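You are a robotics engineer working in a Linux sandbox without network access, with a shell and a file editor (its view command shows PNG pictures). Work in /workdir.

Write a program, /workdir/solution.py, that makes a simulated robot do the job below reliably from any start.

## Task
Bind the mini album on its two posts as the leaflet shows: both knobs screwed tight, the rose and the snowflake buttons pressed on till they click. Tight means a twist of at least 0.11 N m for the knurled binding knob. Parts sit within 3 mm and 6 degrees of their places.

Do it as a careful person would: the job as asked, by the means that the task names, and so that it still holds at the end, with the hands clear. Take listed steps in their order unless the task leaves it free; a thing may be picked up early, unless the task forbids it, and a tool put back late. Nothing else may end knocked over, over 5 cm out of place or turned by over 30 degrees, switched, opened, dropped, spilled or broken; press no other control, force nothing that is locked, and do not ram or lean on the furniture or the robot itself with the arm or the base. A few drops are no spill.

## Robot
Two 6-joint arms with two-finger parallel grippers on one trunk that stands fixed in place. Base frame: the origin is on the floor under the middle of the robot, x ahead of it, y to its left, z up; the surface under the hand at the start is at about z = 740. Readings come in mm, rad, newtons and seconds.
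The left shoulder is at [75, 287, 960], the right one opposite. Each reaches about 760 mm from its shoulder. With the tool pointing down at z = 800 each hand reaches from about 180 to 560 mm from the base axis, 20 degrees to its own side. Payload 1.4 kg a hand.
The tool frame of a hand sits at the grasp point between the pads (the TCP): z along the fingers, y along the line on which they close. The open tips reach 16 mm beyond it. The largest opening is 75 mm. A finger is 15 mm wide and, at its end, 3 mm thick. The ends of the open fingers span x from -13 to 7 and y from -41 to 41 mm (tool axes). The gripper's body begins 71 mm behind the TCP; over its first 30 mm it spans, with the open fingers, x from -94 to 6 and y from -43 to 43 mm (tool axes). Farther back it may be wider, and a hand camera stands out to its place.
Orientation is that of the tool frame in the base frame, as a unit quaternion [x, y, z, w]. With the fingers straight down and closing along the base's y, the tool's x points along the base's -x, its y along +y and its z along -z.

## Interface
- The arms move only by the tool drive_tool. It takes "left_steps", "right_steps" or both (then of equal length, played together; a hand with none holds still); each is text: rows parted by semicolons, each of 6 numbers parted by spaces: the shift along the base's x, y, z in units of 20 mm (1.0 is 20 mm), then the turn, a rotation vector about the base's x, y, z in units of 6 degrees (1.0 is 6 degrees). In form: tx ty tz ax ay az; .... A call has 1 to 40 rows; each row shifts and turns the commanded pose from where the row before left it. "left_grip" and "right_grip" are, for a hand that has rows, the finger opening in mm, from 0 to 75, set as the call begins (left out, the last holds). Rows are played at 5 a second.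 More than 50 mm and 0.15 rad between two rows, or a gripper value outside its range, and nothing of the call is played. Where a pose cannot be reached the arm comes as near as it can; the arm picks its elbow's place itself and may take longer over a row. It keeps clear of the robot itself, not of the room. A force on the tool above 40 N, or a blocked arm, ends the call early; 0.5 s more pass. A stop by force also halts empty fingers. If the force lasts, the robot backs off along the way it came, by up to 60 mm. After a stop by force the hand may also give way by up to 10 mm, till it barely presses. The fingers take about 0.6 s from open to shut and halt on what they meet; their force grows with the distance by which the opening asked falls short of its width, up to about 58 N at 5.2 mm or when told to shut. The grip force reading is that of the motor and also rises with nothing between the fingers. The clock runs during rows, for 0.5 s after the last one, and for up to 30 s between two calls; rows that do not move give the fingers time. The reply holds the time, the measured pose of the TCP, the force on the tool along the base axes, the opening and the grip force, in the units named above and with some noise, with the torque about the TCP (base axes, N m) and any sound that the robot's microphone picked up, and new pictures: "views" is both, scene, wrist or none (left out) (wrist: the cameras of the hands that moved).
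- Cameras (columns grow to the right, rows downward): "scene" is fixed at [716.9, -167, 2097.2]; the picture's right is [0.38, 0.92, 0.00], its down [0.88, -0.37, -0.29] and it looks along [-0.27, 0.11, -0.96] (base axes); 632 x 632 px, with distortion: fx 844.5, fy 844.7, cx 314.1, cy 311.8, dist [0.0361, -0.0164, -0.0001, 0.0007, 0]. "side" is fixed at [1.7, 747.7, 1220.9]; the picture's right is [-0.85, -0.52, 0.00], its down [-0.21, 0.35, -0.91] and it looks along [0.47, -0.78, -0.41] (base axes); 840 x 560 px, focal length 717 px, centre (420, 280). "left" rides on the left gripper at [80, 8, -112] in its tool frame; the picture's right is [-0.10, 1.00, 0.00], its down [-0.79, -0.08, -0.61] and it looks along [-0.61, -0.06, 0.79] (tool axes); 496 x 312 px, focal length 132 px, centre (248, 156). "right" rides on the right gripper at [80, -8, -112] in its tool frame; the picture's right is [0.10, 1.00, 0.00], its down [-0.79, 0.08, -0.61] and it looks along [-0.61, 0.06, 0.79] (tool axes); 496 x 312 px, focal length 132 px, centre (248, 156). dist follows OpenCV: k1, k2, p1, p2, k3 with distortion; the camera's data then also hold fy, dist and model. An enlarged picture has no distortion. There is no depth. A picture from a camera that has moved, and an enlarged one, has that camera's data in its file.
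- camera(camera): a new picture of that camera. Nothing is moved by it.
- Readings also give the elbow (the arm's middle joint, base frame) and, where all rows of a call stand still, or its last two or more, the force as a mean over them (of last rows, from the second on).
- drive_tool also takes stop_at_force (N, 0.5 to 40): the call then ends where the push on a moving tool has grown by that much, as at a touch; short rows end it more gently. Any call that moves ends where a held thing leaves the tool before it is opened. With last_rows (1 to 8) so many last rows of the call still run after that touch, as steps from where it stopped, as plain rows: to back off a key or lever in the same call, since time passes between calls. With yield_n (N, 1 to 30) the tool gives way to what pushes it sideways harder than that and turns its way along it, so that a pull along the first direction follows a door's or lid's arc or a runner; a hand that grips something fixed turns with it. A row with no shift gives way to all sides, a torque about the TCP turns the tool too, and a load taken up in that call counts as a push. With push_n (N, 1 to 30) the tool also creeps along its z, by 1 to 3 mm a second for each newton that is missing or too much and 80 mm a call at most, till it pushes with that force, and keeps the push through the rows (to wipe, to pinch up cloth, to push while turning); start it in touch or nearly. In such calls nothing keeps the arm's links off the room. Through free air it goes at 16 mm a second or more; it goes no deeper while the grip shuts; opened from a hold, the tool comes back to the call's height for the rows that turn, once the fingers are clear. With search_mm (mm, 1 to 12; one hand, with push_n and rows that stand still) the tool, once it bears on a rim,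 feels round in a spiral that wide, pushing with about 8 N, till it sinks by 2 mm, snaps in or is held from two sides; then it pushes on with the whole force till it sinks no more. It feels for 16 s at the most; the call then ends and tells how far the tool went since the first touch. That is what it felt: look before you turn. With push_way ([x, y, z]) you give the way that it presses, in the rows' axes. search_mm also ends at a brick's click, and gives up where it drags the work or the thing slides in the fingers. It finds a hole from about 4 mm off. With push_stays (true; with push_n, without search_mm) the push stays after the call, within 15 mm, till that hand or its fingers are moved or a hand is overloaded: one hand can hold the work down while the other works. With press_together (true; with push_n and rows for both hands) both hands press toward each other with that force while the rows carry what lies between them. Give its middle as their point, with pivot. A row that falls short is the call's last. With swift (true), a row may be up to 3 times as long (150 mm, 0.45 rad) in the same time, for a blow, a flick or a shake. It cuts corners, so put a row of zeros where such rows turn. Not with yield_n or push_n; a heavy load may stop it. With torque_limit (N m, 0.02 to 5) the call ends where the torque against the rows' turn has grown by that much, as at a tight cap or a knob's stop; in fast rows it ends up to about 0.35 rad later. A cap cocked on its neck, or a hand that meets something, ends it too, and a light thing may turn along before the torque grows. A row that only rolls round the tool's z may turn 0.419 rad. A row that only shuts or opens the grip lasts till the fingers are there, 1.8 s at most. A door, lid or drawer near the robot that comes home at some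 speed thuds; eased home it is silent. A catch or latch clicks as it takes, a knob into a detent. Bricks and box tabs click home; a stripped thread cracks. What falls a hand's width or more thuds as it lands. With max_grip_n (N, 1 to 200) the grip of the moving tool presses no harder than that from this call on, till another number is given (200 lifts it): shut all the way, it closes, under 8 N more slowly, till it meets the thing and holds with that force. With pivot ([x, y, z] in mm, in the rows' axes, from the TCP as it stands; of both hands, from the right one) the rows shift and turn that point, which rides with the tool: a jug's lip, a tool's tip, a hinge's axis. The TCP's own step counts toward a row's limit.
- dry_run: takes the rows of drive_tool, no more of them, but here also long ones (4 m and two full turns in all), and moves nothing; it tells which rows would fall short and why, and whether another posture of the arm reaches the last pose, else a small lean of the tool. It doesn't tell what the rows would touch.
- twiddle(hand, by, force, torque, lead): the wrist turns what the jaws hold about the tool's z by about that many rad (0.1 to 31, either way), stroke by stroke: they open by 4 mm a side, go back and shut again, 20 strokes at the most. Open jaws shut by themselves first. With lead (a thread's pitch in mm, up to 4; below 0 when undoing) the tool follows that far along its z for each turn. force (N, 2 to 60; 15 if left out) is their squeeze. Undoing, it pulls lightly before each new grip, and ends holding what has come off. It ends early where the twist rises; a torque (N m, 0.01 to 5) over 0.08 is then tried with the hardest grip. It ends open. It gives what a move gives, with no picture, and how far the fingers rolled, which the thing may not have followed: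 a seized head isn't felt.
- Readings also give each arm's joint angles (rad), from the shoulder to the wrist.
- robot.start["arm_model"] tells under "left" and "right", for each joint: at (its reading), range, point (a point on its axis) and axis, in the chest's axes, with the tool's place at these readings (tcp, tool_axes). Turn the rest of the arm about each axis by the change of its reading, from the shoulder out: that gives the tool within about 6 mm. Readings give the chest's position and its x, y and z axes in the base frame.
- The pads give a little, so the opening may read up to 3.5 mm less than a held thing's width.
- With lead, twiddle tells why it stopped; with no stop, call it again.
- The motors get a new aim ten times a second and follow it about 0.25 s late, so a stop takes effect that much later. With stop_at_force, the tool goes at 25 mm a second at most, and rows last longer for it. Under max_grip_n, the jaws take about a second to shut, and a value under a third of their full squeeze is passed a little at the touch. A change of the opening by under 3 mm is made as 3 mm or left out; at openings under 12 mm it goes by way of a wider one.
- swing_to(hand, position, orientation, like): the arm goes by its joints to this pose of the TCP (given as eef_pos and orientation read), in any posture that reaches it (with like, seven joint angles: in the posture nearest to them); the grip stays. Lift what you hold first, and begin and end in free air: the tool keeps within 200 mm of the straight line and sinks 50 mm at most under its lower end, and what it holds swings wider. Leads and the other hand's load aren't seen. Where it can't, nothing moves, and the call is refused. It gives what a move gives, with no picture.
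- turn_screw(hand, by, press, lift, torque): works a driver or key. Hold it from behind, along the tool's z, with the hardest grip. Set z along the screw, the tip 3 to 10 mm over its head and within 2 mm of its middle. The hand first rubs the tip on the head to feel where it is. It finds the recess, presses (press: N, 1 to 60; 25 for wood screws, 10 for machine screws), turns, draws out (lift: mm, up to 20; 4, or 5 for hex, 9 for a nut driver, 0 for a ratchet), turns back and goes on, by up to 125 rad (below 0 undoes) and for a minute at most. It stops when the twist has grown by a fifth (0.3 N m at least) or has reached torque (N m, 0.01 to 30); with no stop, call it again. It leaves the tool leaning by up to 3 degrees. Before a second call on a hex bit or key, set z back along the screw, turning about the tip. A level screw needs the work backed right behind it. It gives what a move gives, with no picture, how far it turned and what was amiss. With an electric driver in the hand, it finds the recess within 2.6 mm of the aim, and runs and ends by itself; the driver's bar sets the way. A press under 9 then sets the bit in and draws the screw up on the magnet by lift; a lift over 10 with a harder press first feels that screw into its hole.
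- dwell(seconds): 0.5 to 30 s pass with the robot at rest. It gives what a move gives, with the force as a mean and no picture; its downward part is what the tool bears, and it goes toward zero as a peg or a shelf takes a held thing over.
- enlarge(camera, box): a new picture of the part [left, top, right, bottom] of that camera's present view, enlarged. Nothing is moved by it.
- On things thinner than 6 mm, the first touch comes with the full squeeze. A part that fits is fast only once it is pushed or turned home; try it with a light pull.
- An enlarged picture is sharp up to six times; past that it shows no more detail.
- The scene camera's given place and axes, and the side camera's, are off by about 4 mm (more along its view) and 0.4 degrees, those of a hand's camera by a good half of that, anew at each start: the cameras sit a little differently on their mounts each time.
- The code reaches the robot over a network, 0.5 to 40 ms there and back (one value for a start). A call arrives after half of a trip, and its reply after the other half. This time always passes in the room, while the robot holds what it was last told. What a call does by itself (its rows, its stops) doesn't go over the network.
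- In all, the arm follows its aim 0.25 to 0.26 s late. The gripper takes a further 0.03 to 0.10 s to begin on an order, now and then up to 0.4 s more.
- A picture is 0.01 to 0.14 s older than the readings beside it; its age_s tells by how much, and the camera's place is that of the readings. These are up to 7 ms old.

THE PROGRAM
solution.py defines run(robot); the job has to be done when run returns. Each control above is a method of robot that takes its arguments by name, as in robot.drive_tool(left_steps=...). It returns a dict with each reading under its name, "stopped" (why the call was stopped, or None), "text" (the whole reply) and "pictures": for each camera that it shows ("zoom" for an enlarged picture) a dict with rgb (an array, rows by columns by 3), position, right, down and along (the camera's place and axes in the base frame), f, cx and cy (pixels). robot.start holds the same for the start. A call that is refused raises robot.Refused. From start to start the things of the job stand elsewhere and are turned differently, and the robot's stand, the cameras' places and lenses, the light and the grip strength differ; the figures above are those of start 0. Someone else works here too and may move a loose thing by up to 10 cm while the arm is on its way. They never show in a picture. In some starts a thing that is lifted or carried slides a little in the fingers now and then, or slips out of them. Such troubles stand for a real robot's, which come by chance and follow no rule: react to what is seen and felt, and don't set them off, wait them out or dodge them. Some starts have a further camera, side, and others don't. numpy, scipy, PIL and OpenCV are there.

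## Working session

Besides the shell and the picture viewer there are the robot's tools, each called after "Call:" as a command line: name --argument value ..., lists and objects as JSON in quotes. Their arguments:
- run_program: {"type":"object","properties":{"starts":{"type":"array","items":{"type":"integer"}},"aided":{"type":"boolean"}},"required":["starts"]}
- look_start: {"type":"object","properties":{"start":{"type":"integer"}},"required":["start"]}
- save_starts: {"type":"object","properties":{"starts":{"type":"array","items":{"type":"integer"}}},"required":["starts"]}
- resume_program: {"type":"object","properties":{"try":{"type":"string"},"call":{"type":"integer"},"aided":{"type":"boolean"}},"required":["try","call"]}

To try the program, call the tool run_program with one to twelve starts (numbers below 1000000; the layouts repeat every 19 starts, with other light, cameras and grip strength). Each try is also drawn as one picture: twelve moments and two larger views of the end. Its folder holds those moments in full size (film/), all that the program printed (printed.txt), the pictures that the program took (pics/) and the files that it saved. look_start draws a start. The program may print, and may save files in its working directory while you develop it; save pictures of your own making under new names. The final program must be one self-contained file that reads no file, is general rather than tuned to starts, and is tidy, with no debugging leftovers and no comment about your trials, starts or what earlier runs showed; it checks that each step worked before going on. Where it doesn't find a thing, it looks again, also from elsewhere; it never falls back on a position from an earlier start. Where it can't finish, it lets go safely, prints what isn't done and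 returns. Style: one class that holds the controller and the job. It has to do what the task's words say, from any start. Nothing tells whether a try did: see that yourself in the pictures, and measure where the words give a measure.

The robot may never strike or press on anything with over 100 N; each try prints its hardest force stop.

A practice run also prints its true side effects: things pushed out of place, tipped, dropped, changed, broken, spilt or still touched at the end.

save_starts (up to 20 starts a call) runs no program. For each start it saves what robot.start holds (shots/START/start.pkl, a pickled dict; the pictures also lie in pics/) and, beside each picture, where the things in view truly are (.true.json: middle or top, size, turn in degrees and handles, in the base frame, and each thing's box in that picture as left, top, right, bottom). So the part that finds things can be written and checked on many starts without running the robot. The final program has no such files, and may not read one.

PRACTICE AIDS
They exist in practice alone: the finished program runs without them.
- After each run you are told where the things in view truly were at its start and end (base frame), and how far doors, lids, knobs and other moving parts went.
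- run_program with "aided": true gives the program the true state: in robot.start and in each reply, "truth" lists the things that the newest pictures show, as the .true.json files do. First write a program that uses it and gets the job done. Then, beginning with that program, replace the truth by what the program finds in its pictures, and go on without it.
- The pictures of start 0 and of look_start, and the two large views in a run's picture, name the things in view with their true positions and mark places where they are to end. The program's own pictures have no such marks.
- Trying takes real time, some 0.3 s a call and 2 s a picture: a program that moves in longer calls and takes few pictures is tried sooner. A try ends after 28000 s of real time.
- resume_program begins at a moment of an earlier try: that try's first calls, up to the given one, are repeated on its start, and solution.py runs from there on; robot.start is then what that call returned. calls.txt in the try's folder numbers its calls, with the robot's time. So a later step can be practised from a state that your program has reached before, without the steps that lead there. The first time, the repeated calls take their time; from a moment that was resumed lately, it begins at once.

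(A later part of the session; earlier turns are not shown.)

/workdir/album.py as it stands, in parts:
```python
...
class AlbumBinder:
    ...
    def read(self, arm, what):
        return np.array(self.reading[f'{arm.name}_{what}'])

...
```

```bash
cd /workdir; cat > tmp/stat2.py <<'E'
import sys,re,glob,numpy as np
run=sys.argv[1]
for d in sorted(glob.glob(f'runs/{run}_start*')):
    out=[]
    for blk in open(d+'/log.txt').read().split('===== ')[1:]:
        k=blk.split()[0]
        if k=='END': out.append('END'+re.search(r'todo (\[.*\]) t=(\d+) wall=(\d+)',blk).expand(r' \1 t=\2 w=\3')[-60:]); continue
        p=blk.count('plan leans'); n=blk.count('dip miss'); l=blk.count('lost t'); ev=len([e for e in re.findall(r'EVENT.*',blk) if 'snap None' not in e])
        lean=re.findall(r'leans=\[\s*(\d+)\.\s+(-?\d+)',blk); arm=re.findall(r'(?:held|carried) (\w)',blk)
        out.append(f"{k[:3]}{arm[-1] if arm else ''}{'/'.join(lean[-1]) if lean else ''}:{n}"+(f'p{p}' if p!=1 else '')+(f'L{l}' if l else '')+(f'E{ev}' if ev else ''))
    print(d.split('start')[1],' '.join(out))
E
python tmp/stat2.py 028; for s in 38 48 52; do echo "### $s"; awk '/===== knob/{n++} n>=1' runs/028_start$s/log.txt | grep -E "=====|plan|dip|EVENT|stop=1|press f" | sed -E 's/ +/ /g; s/(miss=\[ ?[^ ]+ [^ ]+) [^]]*\]/\1]/' | cut -c1-90; done
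```

```text
38 purl30/8:1 spar25/3:2 teal30/8:3 spar25/3:2 whil35/6:2 spar25/3:2 redl30/8:2p2 spar25/3:2 grel30/8:4 spar25/3:1 covl30/8:1 knor25/0:2 knor20/0:1 rosr20/0:2 butr20/0:2 butr40/30:2p3 END [] t=1522 w=2781
39 pur30/20:0p10 ENDer', 'knob', 'knob', 'rose', 'button', 'button'] t=411 w=580
40 purl25/0:1 spa25/16:0p10L1E2 ENDer', 'knob', 'knob', 'rose', 'button', 'button'] t=770 w=880
41 purl20/0:1 spar20/0:4 teal20/0:1 spar20/0:1 whil20/0:1 spar20/0:2 redl20/0:1 spar20/0:2 grel20/0:1 spar20/0:2 covl20/0:2 knol20/0:1 kno20/0:0p10 END ['knob', 'rose', 'button', 'button'] t=1022 w=1613
44 purl30/3:1 spar20/0:1 teal30/3:3 spar20/0:1 whil30/3:1 spar20/0:4 redl30/6:1 spar20/0:3 grel30/3:1 spar20/0:2 covl30/3:1 knor20/0:1 kno20/-15:0p10L10 END ['knob', 'rose', 'button', 'button'] t=1224 w=1821
45 purl25/12:1 spar25/16:2p2 teal25/12:1 spar25/16:6 whil30/6:2 spar25/16:2 redl25/12:2 spar25/16:1 grel30/8:1 spar25/12:1 covl30/8:1 knol30/0:120p9L1
46 purl20/0:1 spar25/3:2 teal20/0:1 spar25/3:2 whil20/0:1 spar25/3:1 redl20/0:1 spar25/3:1 grel20/0:1 spar25/3:1 covl20/0:1 kno30/0:0p10L10 END ['knob', 'knob', 'rose', 'button', 'button'] t=1105 w=1471
48 purl25/8:1 spar20/0:2 teal25/6:4 spar20/0:4 whil30/3:2 spar20/0:2 redl25/8:2 spar20/0:2 grel25/8:1 spar20/0:1 covl30/3:2 knor20/0:1p3 knor25/0:1 rosr20/0:1 butr20/0:2 butr20/0:1 END [] t=1342 w=2360
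52 purl30/3:1 spar20/0:5 teal30/0:2 spar20/0:1 whil30/0:5 spar20/0:1 redl20/16:2 spar20/0:1 grel30/3:1 spar20/0:2 covl30/3:1 knor20/0:1 knor25/-30:7 rosr20/0:4 butr20/0:3 butr20/0:1 END [] t=1432 w=2458
55 purl25/0:1 spar25/16:1 teal20/0:2 spar25/16:4 whil20/0:1 spar25/16:5 redl20/12:14 spar25/16:1 grel25/0:6 spar30/12:2 covl25/0:2 kno30/0:0p9L3E2
### 38
===== knob t=805 wall=1080 cpu=106 calls=468 16:17
 plan leans=[25. 0.] cost=0.63 relay=0
 dip miss=[-0.26 -0.3] at=[0.83 0.16] z=0.79
 dip miss=[ 0.21 -0.37] at=[-1.18 -0.03] z=-3.08
 stroke turns=6.24 angle=-7.52 w=16.3 stop=1 at=[ 0.04 -0.52 -0.79]
 stroke turns=6.26 angle=-9.42 w=16.1 stop=1 at=[1.38 1.6 1.67]
===== knob t=1055 wall=1773 cpu=124 calls=550 16:28
 plan leans=[20. 0.] cost=0.0 relay=0
 dip miss=[-0.1 -0.37] at=[-1.38 -0.78] z=-3.11
 stroke turns=6.16 angle=-8.56 w=16.5 stop=1 at=[-0.87 0.62 -0.54]
 stroke turns=6.18 angle=-3.81 w=16.3 stop=1 at=[-0.25 1.05 -1.67]
===== rose t=1273 wall=2312 cpu=133 calls=617 16:37
 plan leans=[20. 0.] cost=0.0 relay=0
 dip miss=[-0.48 -0.11] at=[1.45 0.76] z=1.07
 dip miss=[ 0.37 -0.1] at=[-0.78 -0.19] z=-3.39
EVENT t=1310 snap None
 press f=7 F=[-1.1 0.7 7.7] snaps=1 at=[-1.24 -0.97 -5.07]
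 press f=12 F=[ 0.4 1. 12.7] snaps=1 at=[-1.68 -1.41 -5.35]
===== button t=1316 wall=2404 cpu=135 calls=649 16:39
 plan leans=[20. 0.] cost=0.19 relay=0
 dip miss=[ 0.35 0.23] at=[0.36 0.28] z=0.87
 dip miss=[ 0.07 0.41] at=[-0.74 -0.86] z=-3.16
EVENT t=1360 snap None
 press f=7 F=[-1.6 -0.6 6.2] snaps=1 at=[-1.33 -1.04 -4.28]
 press f=12 F=[ 1.1 1. 12.5] snaps=1 at=[-1.67 -2.08 -4.93]
===== button t=1366 wall=2509 cpu=154 calls=677 16:41
 plan leans=[40. 30.] cost=9.88 relay=0
 plan leans=[40. 30.] cost=8.85 relay=0
 plan leans=[40. 30.] cost=9.1 relay=0
 dip miss=[-0.24 -0.18] at=[1.54 1.15] z=0.87
 dip miss=[-0.02 0.32] at=[-0.14 -0.37] z=-2.94
 press f=7 F=[-1.7 -1.5 5.7] snaps=0 at=[-1.4 -1.25 -4.11]
EVENT t=1514 snap None
 press f=12 F=[-1.1 -1.2 11.1] snaps=1 at=[-3.04 -2.8 -6.18]
===== END todo [] t=1522 wall=2781 cpu=200
### 48
===== knob t=741 wall=1050 cpu=97 calls=441 16:17
 plan leans=[20. 0.] cost=0.0 relay=0
 plan leans=[20. 0.] cost=0.0 relay=0
 plan leans=[20. 0.] cost=0.0 relay=0
 dip miss=[-0.26 0.06] at=[-1. -0.2] z=-3.29
 stroke turns=5.82 angle=-107.27 w=16.6 stop=1 at=[-0.44 0.86 1.4 ]
 stroke turns=6.12 angle=-5.78 w=16.6 stop=1 at=[-0.89 0.3 -2.6 ]
===== knob t=986 wall=1590 cpu=111 calls=529 16:26
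 plan leans=[25. 0.] cost=0.26 relay=0
 dip miss=[-0.01 0.32] at=[-1.13 -0.61] z=-2.71
 stroke turns=5.82 angle=-113.91 w=16.2 stop=1 at=[ 1.21 1.01 -1.65]
 stroke turns=6.14 angle=-4.22 w=16.8 stop=1 at=[-0.43 -2.17 2.6 ]
===== rose t=1199 wall=2111 cpu=121 calls=592 16:34
 plan leans=[20. 0.] cost=0.0 relay=0
 dip miss=[ 0.23 -0.09] at=[-0.54 0.22] z=-3.09
 press f=7 F=[0.3 0.8 5.8] snaps=0 at=[-1.17 -0.68 -3.51]
EVENT t=1236 snap None
 press f=12 F=[-1.1 0. 9.9] snaps=1 at=[-1.2 -1.33 -4.76]
===== button t=1242 wall=2193 cpu=123 calls=622 16:36
 plan leans=[20. 0.] cost=0.0 relay=0
 dip miss=[-0.41 -0.44] at=[1.46 1.55] z=0.69
 dip miss=[ 0.03 -0.29] at=[-0.76 -0.26] z=-3.56
EVENT t=1284 snap None
 press f=7 F=[-0.6 -0.2 4.4] snaps=1 at=[-1.27 -0.77 -4.91]
 press f=12 F=[-2.2 -1. 10.8] snaps=1 at=[-1.45 -1.24 -5.59]
===== button t=1291 wall=2273 cpu=126 calls=657 16:37
 plan leans=[20. 0.] cost=0.0 relay=0
 dip miss=[ 0.11 -0.54] at=[-0.92 0.56] z=-3.13
 press f=7 F=[-1.5 -0.7 4.7] snaps=0 at=[-1.5 0.19 -3.52]
EVENT t=1334 snap None
 press f=12 F=[ 0.1 -0.6 10.7] snaps=1 at=[-2.17 -0.19 -4.66]
===== END todo [] t=1342 wall=2360 cpu=130
### 52
===== knob t=718 wall=1011 cpu=97 calls=426 16:15
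 plan leans=[20. 0.] cost=0.0 relay=0
 dip miss=[ 0.28 -0.16] at=[-0.95 -0.14] z=-2.69
 stroke turns=5.82 angle=-106.59 w=16.2 stop=1 at=[0.1 0.39 0.02]
 stroke turns=6.12 angle=-4.04 w=16.9 stop=1 at=[-1. 2.58 -2.8 ]
===== knob t=931 wall=1480 cpu=109 calls=488 16:23
 plan leans=[ 25. -30.] cost=3.28 relay=0
 dip miss=[-0.45 -0.] at=[0.85 0.18] z=-0.2
 dip miss=[-0.05 -0.3] at=[-0.03 0.98] z=-0.34
 dip miss=[ 0.1 -0.47] at=[-0.16 0.99] z=-0.38
 dip miss=[-0.46 -0.26] at=[0.8 0.64] z=0.09
 dip miss=[ 0.22 -0.57] at=[0.28 0.94] z=-0.23
 dip miss=[ 0.17 0.34] at=[-0.18 -0.31] z=-0.14
 dip miss=[ 0.04 0.19] at=[-1.07 -0.6 ] z=-2.93
 stroke turns=5.84 angle=-115.83 w=16.6 stop=1 at=[ 1.63 -1.9 1.87]
 stroke turns=6.16 angle=-2.96 w=16.2 stop=1 at=[-0.28 -0.1 -1.33]
===== rose t=1193 wall=2017 cpu=127 calls=586 16:32
 plan leans=[20. 0.] cost=0.0 relay=0
 dip miss=[-0.08 -0.61] at=[-0.44 1.18] z=0.3
 dip miss=[-0.08 -0.9] at=[-0.9 1.25] z=-0.09
 dip miss=[-1.46 -1.] at=[0.88 1.66] z=-0.3
 dip miss=[ 0.25 -0.29] at=[-1.83 0.29] z=-3.61
EVENT t=1299 snap None
 press f=7 F=[1.4 1.7 7.3] snaps=1 at=[-2.11 -0.3 -4.72]
 press f=12 F=[ 0.9 1.6 11.1] snaps=1 at=[-2.55 -0.57 -5.41]
===== button t=1306 wall=2225 cpu=131 calls=655 16:35
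 plan leans=[20. 0.] cost=0.0 relay=0
 dip miss=[-0.36 -0.5] at=[0.5 1.43] z=1.05
 dip miss=[ 0.6 0.08] at=[-1.25 1.28] z=-0.35
 dip miss=[ 0.73 -0.3] at=[-2.03 0.01] z=-3.87
EVENT t=1373 snap None
 press f=7 F=[-0.6 -0.3 6.7] snaps=1 at=[-2.41 0.29 -5.06]
 press f=12 F=[-0.2 0. 10.4] snaps=1 at=[-2.62 -0.27 -5.61]
===== button t=1379 wall=2365 cpu=135 calls=704 16:38
 plan leans=[20. 0.] cost=0.0 relay=0
 dip miss=[-0.17 -0.25] at=[-0.94 -0.22] z=-3.08
EVENT t=1421 snap None
 press f=7 F=[0.6 0.4 8.4] snaps=1 at=[-1.84 -0.38 -4.31]
 press f=12 F=[ 0.5 -0.2 10.1] snaps=1 at=[-2.38 -0.81 -5.02]
===== END todo [] t=1432 wall=2458 cpu=138
```

```bash
cd /workdir; cat > tmp/stat3.py <<'E'
import sys,re,glob,numpy as np
run=sys.argv[1]
for d in sorted(glob.glob(f'runs/{run}_start*')):
    prev=''
    for l in open(d+'/log.txt'):
        m=re.match(r'\[(\d+)\] (\w+) (\w+) ([\d.]+) (\d+) \[(.*)\]',l)
        if not m: 
            if 'plan' in l: prev='plan'
            continue
        v=np.array(m[6].split(),float); tag=m[2]
        big=np.linalg.norm(v[:3])>(2 if tag in('held','carried') else 11 if prev=='plan' else 4) or np.linalg.norm(v[3:])>(3 if tag=='held' else 5)
        if int(m[1])>14 and (big or float(m[4])<.7 and tag not in('knob','carried','rose')) and tag!='fingers': print(d[-2:],l.strip()[:100])
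        prev=tag
E
python tmp/stat3.py 028 | grep -vE "^(39|40|55 \[1[2-9][0-9])" | head -70
```

```text
38 [45] held left 0.69 73 [ 0.03 -0.01 -0.02  0.04 -0.01  0.02]
38 [114] carried right 0.59 7 [-2.77 -0.13 -0.01  0.   -0.   -0.  ]
38 [123] carried right 1.00 26 [-2.97 -0.18 -0.03  0.    0.02  0.  ]
38 [132] button right 0.69 20 [ 0.27 -0.18 -0.15 -0.   -0.   -0.  ]
38 [136] button right 0.69 20 [-1.77 -0.47 -0.12 -0.   -0.   -0.  ]
38 [137] button right 0.69 18 [-0.24 -0.51 -0.11 -0.   -0.   -0.  ]
38 [141] cover right 0.07 2 [ 0.94  1.52  0.02 -0.   -0.    0.59]
38 [147] jig right 0.29 16 [-1.01 -8.17 -4.68  1.27  0.03  0.14]
38 [151] carried right 0.93 22 [ 2.22 -0.04  0.02  0.03 -0.01  0.  ]
41 [86] carried left 0.57 8 [-2.33 -0.    0.    0.   -0.    0.  ]
44 [40] held left 0.64 80 [ 0.09 -0.22  0.67 -0.06 -0.15 -0.22]
44 [41] held left 0.67 75 [ 0.08 -0.3   0.64 -0.07 -0.1  -0.21]
45 [50] held left 0.69 76 [-0.05 -0.66  0.48 -0.18 -0.41  0.04]
45 [93] jig left 0.68 60 [ 0.32  0.75 -0.18  0.3  -0.16  0.29]
45 [94] jig left 0.69 58 [ 0.38  0.83 -0.34  0.28 -0.16  0.2 ]
45 [143] jig left 0.68 59 [ 0.04  0.06 -0.55  0.03  0.1   0.07]
45 [147] carried left 0.19 3 [-3.29  0.67 -0.   -0.    0.   -0.  ]
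45 [149] carried left 0.11 1 [-2.76 -0.34 -0.   -0.    0.   -0.  ]
45 [155] carried left 0.22 3 [-3.58  0.58 -0.   -0.    0.   -0.  ]
45 [157] carried left 0.24 2 [-4.07  0.2   0.   -0.   -0.   -0.  ]
45 [159] carried left 0.19 2 [-3.36  0.42  0.   -0.    0.    0.  ]
45 [161] carried left 0.45 6 [-3.2   0.78 -0.   -0.   -0.    0.  ]
45 [163] carried left 0.40 5 [-2.53  0.61 -0.    0.   -0.    0.  ]
45 [165] carried left 0.11 1 [-3.32  0.04 -0.   -0.    0.   -0.  ]
45 [167] carried left 0.25 2 [-2.56  0.61  0.    0.    0.    0.  ]
45 [169] carried left 0.15 1 [-2.99 -0.07 -0.    0.   -0.   -0.  ]
45 [171] carried left 0.41 5 [-4.47  0.23 -0.    0.   -0.    0.  ]
45 [175] carried left 0.40 5 [-4.36 -0.4  -0.01  0.   -0.    0.  ]
45 [180] carried left 0.64 10 [-2.24  0.1  -0.   -0.   -0.    0.  ]
45 [182] jig left 0.68 61 [ 0.13 -0.05 -0.1  -0.01  0.12  0.02]
45 [192] carried left 0.17 2 [-3.85 -0.35 -0.   -0.   -0.   -0.  ]
45 [194] carried left 0.46 6 [-2.45 -0.47 -0.    0.   -0.   -0.  ]
45 [196] carried left 0.47 7 [-3.01 -1.02 -0.    0.    0.   -0.  ]
45 [204] carried left 0.25 2 [-2.32 -0.83  0.   -0.    0.    0.  ]
45 [206] carried left 0.21 3 [-3.08 -0.54 -0.    0.   -0.    0.  ]
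45 [208] carried left 0.23 3 [-3.22 -0.28 -0.    0.    0.    0.  ]
45 [210] carried left 0.07 0 [-3.21 -0.52 -0.    0.    0.   -0.  ]
45 [212] carried left 0.11 1 [-3.76 -0.7   0.   -0.    0.    0.  ]
45 [214] carried left 0.12 1 [-3.66  0.57 -0.    0.   -0.   -0.  ]
45 [219] carried left 0.69 10 [-2.97  0.07 -0.    0.   -0.01  0.  ]
45 [229] carried left 0.16 2 [-2.78 -0.14  0.    0.   -0.    0.  ]
45 [231] carried left 0.14 2 [-2.21 -0.47 -0.    0.   -0.   -0.  ]
45 [237] carried left 0.12 2 [-2.24 -0.37 -0.    0.    0.   -0.  ]
45 [239] carried left 0.12 1 [-3.52 -0.26 -0.    0.   -0.   -0.  ]
45 [245] carried left 0.15 1 [-2.08 -0.53 -0.    0.   -0.   -0.  ]
45 [247] carried left 0.18 2 [-3.38 -0.48 -0.    0.   -0.    0.  ]
45 [249] carried left 0.20 2 [-3.05  0.43 -0.   -0.    0.   -0.  ]
45 [259] jig left 0.68 60 [ 0.15  0.24  0.05  0.11 -0.14  0.09]
45 [266] carried left 0.17 1 [-3.22 -0.46  0.    0.   -0.   -0.  ]
45 [268] carried left 0.15 1 [-3.8   0.81 -0.   -0.   -0.    0.  ]
45 [270] carried left 0.18 2 [ 2.92  1.09 -0.    0.   -0.    0.  ]
45 [274] carried left 0.09 1 [-2.4  -0.72  0.   -0.   -0.   -0.  ]
45 [276] carried left 0.15 1 [-3.68 -0.56  0.    0.    0.   -0.  ]
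45 [288] carried left 0.13 1 [-3.71  0.09  0.   -0.   -0.   -0.  ]
45 [290] carried left 0.11 1 [-2.79 -0.46  0.    0.    0.   -0.  ]
45 [292] carried left 0.13 1 [-3.85  0.11 -0.   -0.   -0.   -0.  ]
45 [298] jig left 0.68 60 [-0.12  0.09  0.18  0.2  -0.12  0.07]
45 [299] jig left 0.68 59 [-0.17  0.08  0.13  0.2  -0.07  0.07]
45 [303] carried left 0.10 1 [-2.63 -0.2  -0.    0.   -0.    0.  ]
45 [305] carried left 0.30 4 [ 3.94 -0.47  0.   -0.   -0.   -0.  ]
45 [311] carried left 0.46 6 [ 3.05 -1.45 -0.01  0.   -0.   -0.  ]
45 [315] carried left 0.09 1 [ 3.02 -0.31  0.    0.    0.    0.  ]
45 [317] carried left 0.12 1 [ 3.01 -0.36  0.   -0.    0.   -0.  ]
45 [323] carried left 0.27 3 [ 5.02 -0.35  0.   -0.    0.   -0.  ]
45 [325] carried left 0.38 6 [ 2.8 -1.2 -0.  -0.  -0.  -0. ]
45 [327] carried left 0.08 1 [ 2.74  0.03  0.   -0.    0.   -0.  ]
45 [329] carried left 0.16 1 [ 2.68 -0.75  0.    0.    0.   -0.  ]
45 [331] carried left 0.38 4 [ 2.47 -0.79  0.    0.    0.    0.  ]
45 [338] jig left 0.69 60 [ 0.14  0.27  0.36  0.17 -0.17  0.02]
45 [339] jig left 0.68 60 [ 0.08  0.26  0.31  0.14 -0.15  0.01]
```

```bash
cd /workdir && ls && wc -l src/*.py && cat build.py && cat src/a_geom.py src/b_pic.py
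```

```text
__pycache__
album.py
base.py
build.py
dbg.py
dev.py
devbase.py
final.py
kin.py
mont.py
pics
runs
shots
solution.py
src
start0
tmp
vis.py
   80 src/a_geom.py
  221 src/b_pic.py
   97 src/c_parts.py
   57 src/c_top.py
   79 src/c_ugrips.py
  283 src/d_arm.py
  324 src/e_sheets.py
  267 src/f_round.py
  108 src/g_scene.py
 1516 total
import glob,re
s=''.join(open(f).read() for f in sorted(glob.glob('/workdir/src/*.py')))
open('/workdir/album.py','w').write(s)
out=[];depth=0
for l in s.split('\n'):
    if depth or l.strip().startswith('self.trace(') or l.rstrip().endswith('# dev'):
        depth+=l.count('(')-l.count(')'); continue
    out.append(l)
t='\n'.join(out).replace("    def trace(self, *what):\n        pass\n\n","")
open('/workdir/final.py','w').write(t)
"""Binds the post-bound mini album: pages and spacers, cover, knobs, buttons and rose."""
from itertools import product
from types import SimpleNamespace

import cv2
import numpy as np
from scipy.spatial.transform import Rotation

# ---------------------------------------------------------------- rigid motions (mm, rad)


def rot(v):
    return cv2.Rodrigues(np.array(v, float))[0]


def rotvec(R):
    return Rotation.from_matrix(R).as_rotvec()


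def frame(p=(0, 0, 0), R=None):
    T = np.eye(4)
    T[:3, 3] = p
    if R is not None:
        T[:3, :3] = R
    return T


def turn(x=0.0, y=0.0, z=0.0):
    return frame(R=rot([x, y, z]))


def inv(T):
    return frame(-T[:3, :3].T @ T[:3, 3], T[:3, :3].T)


def put(T, points):
    return np.asarray(points, float) @ T[:3, :3].T + T[:3, 3]


def twist(x):
    return frame(x[:3], rot(x[3:]))


def untwist(T):
    return np.r_[T[:3, 3], rotvec(T[:3, :3])]


def gap(A, B):
    """Shift and turn, in the outer axes, that take pose A to pose B."""
    return np.r_[B[:3, 3] - A[:3, 3], rotvec(B[:3, :3] @ A[:3, :3].T)]


def moved(T, x):
    return frame(T[:3, 3] + x[:3], rot(x[3:]) @ T[:3, :3])


def raised(T, height):
    return frame((0, 0, height)) @ T


def heading(T):
    return np.arctan2(T[1, 0] - T[0, 1], T[0, 0] + T[1, 1])


def lying(x, y, z, yaw=0.0):
    return frame((x, y, z), rot([0, 0, yaw]))


def tilt(T):
    return np.arccos(np.clip(T[2, 2], -1, 1))


def skew(v):
    return np.array([[0, -v[2], v[1]], [v[2], 0, -v[0]], [-v[1], v[0], 0]])


def size(v):
    return float(np.linalg.norm(v))


# ---------------------------------------------------------------- pictures


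def camera_pose(pic):
    axes = np.column_stack([pic['right'], pic['down'], pic['along']])
    return frame(pic['position'], Rotation.from_matrix(axes).as_matrix())


def pixels(pic, points):
    """Where points given in the camera's frame lie in the picture's array."""
    depth = np.maximum(points[..., 2], 1e-3)
    x, y = points[..., 0] / depth, points[..., 1] / depth
    if pic.get('dist') is not None:
        k1, k2, p1, p2, k3 = pic['dist']
        r = np.minimum(x * x + y * y, 1.5)
        g = 1 + k1 * r + k2 * r * r + k3 * r ** 3
        x, y = x * g + 2 * p1 * x * y + p2 * (r + 2 * x * x), y * g + p1 * (r + 2 * y * y) + 2 * p2 * x * y
    return np.stack([pic['cx'] - .5 + pic['f'] * x, pic['cy'] - .5 + pic.get('fy', pic['f']) * y], -1)


def sample(image, uv):
    uv = uv.astype(np.float32)
    return cv2.remap(image, uv[..., 0], uv[..., 1], cv2.INTER_LINEAR, borderMode=cv2.BORDER_REPLICATE)


def in_picture(pic, uv, border=0):
    rows, cols = pic['rgb'].shape[:2]
    return ((uv > border) & (uv < np.array([cols, rows]) - 1 - border)).all(-1)


def shade(pic, solids, grow=2):
    """Mask of what convex solids (corner points in the camera's frame) hide."""
    mask = np.zeros(pic['rgb'].shape[:2], np.uint8)
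    for corners in solids:
        front, back = corners[corners[:, 2] > 15][:, None], corners[corners[:, 2] <= 15]
        cuts = front + (back - front) * (front[..., 2:] - 15) / (front[..., 2:] - back[:, 2:])
        if len(front):
            uv = np.rint(pixels(pic, np.vstack([front[:, 0], *cuts]))).astype(np.int32)
            cv2.fillConvexPoly(mask, cv2.convexHull(uv), 255)
    return cv2.dilate(mask, np.ones((2 * grow + 1,) * 2, np.uint8))


def block(x0, x1, y0, y1, z0, z1):
    return np.array([(x, y, z) for x in (x0, x1) for y in (y0, y1) for z in (z0, z1)], float)


def distance(points, T, box):
    """How far points are outside a box (its corners, in the frame T); below zero inside."""
    local = put(inv(T), points)
    beyond = np.maximum(box.min(0) - local, local - box.max(0))
    return np.linalg.norm(np.maximum(beyond, 0), axis=1) + np.minimum(beyond.max(1), 0)


def warmth(rgb):
    """High for gold, low for blue, whatever the brightness."""
    return np.log((rgb[..., 0] + np.float32(12)) / (rgb[..., 2] + np.float32(12)))


def patchiness(image, radius):
    """By how much a disc of this radius stands out from most of the ring around it."""
    inner = cv2.GaussianBlur(image, (0, 0), radius / 2.5)
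    soft = cv2.GaussianBlur(image, (0, 0), radius / 5)
    around = [cv2.warpAffine(soft, np.array([[1, 0, x], [0, 1, y]]), image.shape[::-1], borderMode=cv2.BORDER_REPLICATE)
              for x, y in ring(0, 0, 0, 1.7 * radius, 12)[:, :2]]
    return inner - np.sort(around, axis=0)[9]


# ---------------------------------------------------------------- edge models
# A model has one row for each point on an edge: its place (3), its tangent (3; the outside is to the right),
# how far the outline drops where the side faces the camera, a signed radius for the flank of an upright
# rod, the change of colour outwards (3; zeros stand for any change) and a weight.

ANY, LIGHTER, DARKER = (0, 0, 0), (.33, .33, .33), (-.33, -.33, -.33)
BLUER, YELLOWER = (-.7, 0, .7), (.7, 0, -.7)


def edge(a, b, drop=0, change=ANY, weight=1, step=2.5):
    a, b = np.array(a, float), np.array(b, float)
    count = max(2, int(size(b - a) / step))
    places = a + np.outer((np.arange(count) + .5) / count, b - a)
    return np.array([[*p, *(b - a) / size(b - a), drop, 0, *change, weight] for p in places])


def chain(corners, z, cut=1, **how):
    """Edges along a counter-clockwise line of corners, leaving out `cut` at each corner."""
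    corners = np.array([(x, y, z) for x, y in corners], float)
    cuts = [cut * (b - a) / size(b - a) for a, b in zip(corners, corners[1:])]
    return np.vstack([edge(a + c, b - c, **how) for a, b, c in zip(corners, corners[1:], cuts)])


def rectangle(x0, x1, y0, y1, z, **how):
    return chain([(x0, y0), (x1, y0), (x1, y1), (x0, y1), (x0, y0)], z, **how)


def ring(x, y, z, radius, count=16, drop=0, change=ANY, weight=1):
    angles = np.arange(count) * 2 * np.pi / count
    return np.array([[x + radius * c, y + radius * s, z, -s, c, 0, drop, 0, *change, weight]
                     for c, s in zip(np.cos(angles), np.sin(angles))])


def rod(x, y, z0, z1, radius, change=ANY, weight=1, step=2):
    return np.array([[x, y, z, 0, 0, 1, 0, side * radius, *change, weight]
                     for z in np.arange(z0, z1, step) for side in (1, -1)]).reshape(-1, 12)


def contour(model, eye):
    """Places, outward normals and tangents of a model's edges as seen from `eye`."""
    places, tangents, flank = model[:, :3].copy(), model[:, 3:6], model[:, 7] != 0
    sight = eye - places
    normals = np.where(flank[:, None], np.cross(tangents, sight) * model[:, 7:8], np.cross(tangents, (0, 0, 1)))
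    normals /= np.linalg.norm(normals, axis=1)[:, None]
    places[:, 2] -= model[:, 6] * ((sight * normals).sum(1) > 0)
    return places + normals * np.abs(model[:, 7:8]), normals, tangents


def outline(pic, model, T):
    places, normals, tangents = contour(model, inv(T)[:3, 3])
    uv = pixels(pic, put(T, places))
    t = pixels(pic, put(T, places + .1 * tangents)) - uv
    t /= np.linalg.norm(t, axis=1)[:, None] + 1e-12
    n = np.c_[t[:, 1], -t[:, 0]]
    n *= np.sign(((pixels(pic, put(T, places + .1 * normals)) - uv) * n).sum(1))[:, None]
    return places, uv, n, t


def edges_near(image, model, uv, n, t, reach):
    """Offsets and strengths of the picture's edges along each model point's normal."""
    s = np.arange(-reach - 2, reach + 2.01, .5)
    line = uv[:, None] + s[None, :, None] * n[:, None]
    profile = sum(sample(image, line + k * t[:, None]) for k in (-1, 0, 1)) / 3
    slope = (profile[:, 4:] - profile[:, :-4]) / 2
    change = model[:, 8:11]
    m = np.where(change.any(1)[:, None], np.einsum('nsc,nc->ns', slope, change), np.linalg.norm(slope, axis=2) / 1.7)
    before, here, after = m[:, :-2], m[:, 1:-1], m[:, 2:]
    peak = (here >= before) & (here > after) & (here > 2)
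    offsets = s[3:-3] + .25 * (before - after) / np.minimum(before - 2 * here + after, -1e-6)
    return offsets, np.where(peak, here, 0)


def fit_edges(pic, model, T, prior=None, reaches=(8, 5, 3, 2, 2), hidden=None, mean=None):
    """Refines the pose T (in the camera's frame) of an edge model; `prior` is the information on `mean`."""
    image = cv2.GaussianBlur(pic['rgb'].astype(np.float32), (0, 0), .6)
    prior = np.diag([1e-3] * 3 + [10] * 3) if prior is None else prior
    mean, each = T if mean is None else mean, np.arange(len(model))
    for reach in reaches:
        places, uv, n, t = outline(pic, model, T)
        offsets, strength = edges_near(image, model, uv, n, t, reach)
        visible = in_picture(pic, uv, 3)
        if hidden is not None:
            visible &= sample(hidden, uv[:, None])[:, 0] == 0
        J = np.stack([((pixels(pic, put(T @ twist(e * h), places)) - uv) * n).sum(1) / h
                      for e, h in zip(np.eye(6), [.01] * 3 + [1e-4] * 3)], 1)
        scale, x, x0 = max(.45, reach / 4), np.zeros(6), untwist(inv(T) @ mean)
        for _ in range(6):
            d = offsets - (J @ x)[:, None]
            best = np.argmax(np.sqrt(strength) / (1 + (d / (2 * scale)) ** 2), 1)
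            r, m = d[each, best], strength[each, best]
            w = visible * model[:, 11] * m / (m + 6) / (1 + (r / scale) ** 2) ** 2 / (2 * scale) ** 2
            info = (J.T * w) @ J
            x = x + np.linalg.solve(info + prior, (J.T * w) @ r + prior @ (x0 - x))
        T = T @ twist(x)
    good = visible & (m > 0) & (np.abs(r) < 1)
    return SimpleNamespace(T=T, info=info, share=good.sum() / max(visible.sum(), 1), score=float(w.sum()),
                           uv=uv, n=n, r=r, J=J, visible=visible, good=good)


def best_fit(pic, model, T, shifts, **how):
    """The best of several fits that start from T shifted in its own axes."""
    return max((fit_edges(pic, model, T @ frame(shift), **how) for shift in shifts), key=lambda fit: fit.score)


def rectify(pic, T, half, step):
    """Picture places of a square grid in the plane z = 0 of T (in the camera's frame)."""
    x, y = np.meshgrid(*[np.arange(-half, half + 1e-6, step)] * 2, indexing='ij')
    return pixels(pic, put(T, np.stack([x, y, 0 * x], -1)))


def edge_field(image, visible=1):
    """The direction of a picture's edges, as vectors at twice their angle that are about one long on a clear edge."""
    image = cv2.GaussianBlur(image, (0, 0), .8)
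    gx, gy = cv2.Sobel(image, -1, 0, 1) / 8, cv2.Sobel(image, -1, 1, 0) / 8
    field = np.dstack([(gx * gx - gy * gy).sum(2), 2 * (gx * gy).sum(2)])
    field *= (visible / ((gx * gx + gy * gy).sum(2) + 60))[..., None]
    return cv2.GaussianBlur(field, (0, 0), .8)


def edge_template(places, normals, weights, yaw, radius):
    """What edge_field shows of a turned model, given in cells."""
    cells = np.rint((places @ rot([0, 0, yaw]).T)[:, :2] + radius).astype(int)
    angle = 2 * (np.arctan2(normals[:, 1], normals[:, 0]) + yaw)
    template = np.zeros((2 * radius + 1,) * 2 + (2,), np.float32)
    np.add.at(template, tuple(cells.T), np.c_[np.cos(angle), np.sin(angle)] * weights[:, None] / weights.sum())
    return template


def search_edges(pic, model, T, z, span, yaws, step=1.0, hidden=None):
    """Best match of a model shifted by up to `span` and turned by `yaws` in its own level plane."""
    model, eye = model[model[:, 7] == 0], inv(T)[:3, 3]
    places, normals, _ = contour(model, eye)
    places = (eye + (places - eye) * ((z - eye[2]) / (places[:, 2] - eye[2]))[:, None]) / step
    radius, span = int(np.linalg.norm(places[:, :2], axis=1).max()) + 3, int(np.ceil(span / step))
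    uv = rectify(pic, T @ frame((0, 0, z)), (radius + span) * step, step)
    visible = in_picture(pic, uv)
    if hidden is not None:
        visible &= sample(hidden, uv) == 0
    field, best = edge_field(sample(pic['rgb'].astype(np.float32), uv), visible), (-9, T)
    for yaw in yaws:
        score = cv2.matchTemplate(field, edge_template(places, normals, model[:, 11], yaw, radius), cv2.TM_CCORR)
        i, j = np.unravel_index(score.argmax(), score.shape)
        if score[i, j] > best[0]:
            best = (score[i, j], T @ lying((i - span) * step, (j - span) * step, 0, yaw))
    return best


def peaks(score, apart, count):
    """The cells of the highest scores that lie at least so far apart."""
    score, cells = score.astype(np.float32), []
    for _ in range(count):
        cells.append(np.unravel_index(score.argmax(), score.shape))
        cv2.circle(score, tuple(map(int, cells[-1][::-1])), apart, -9, -1)
    return cells
```

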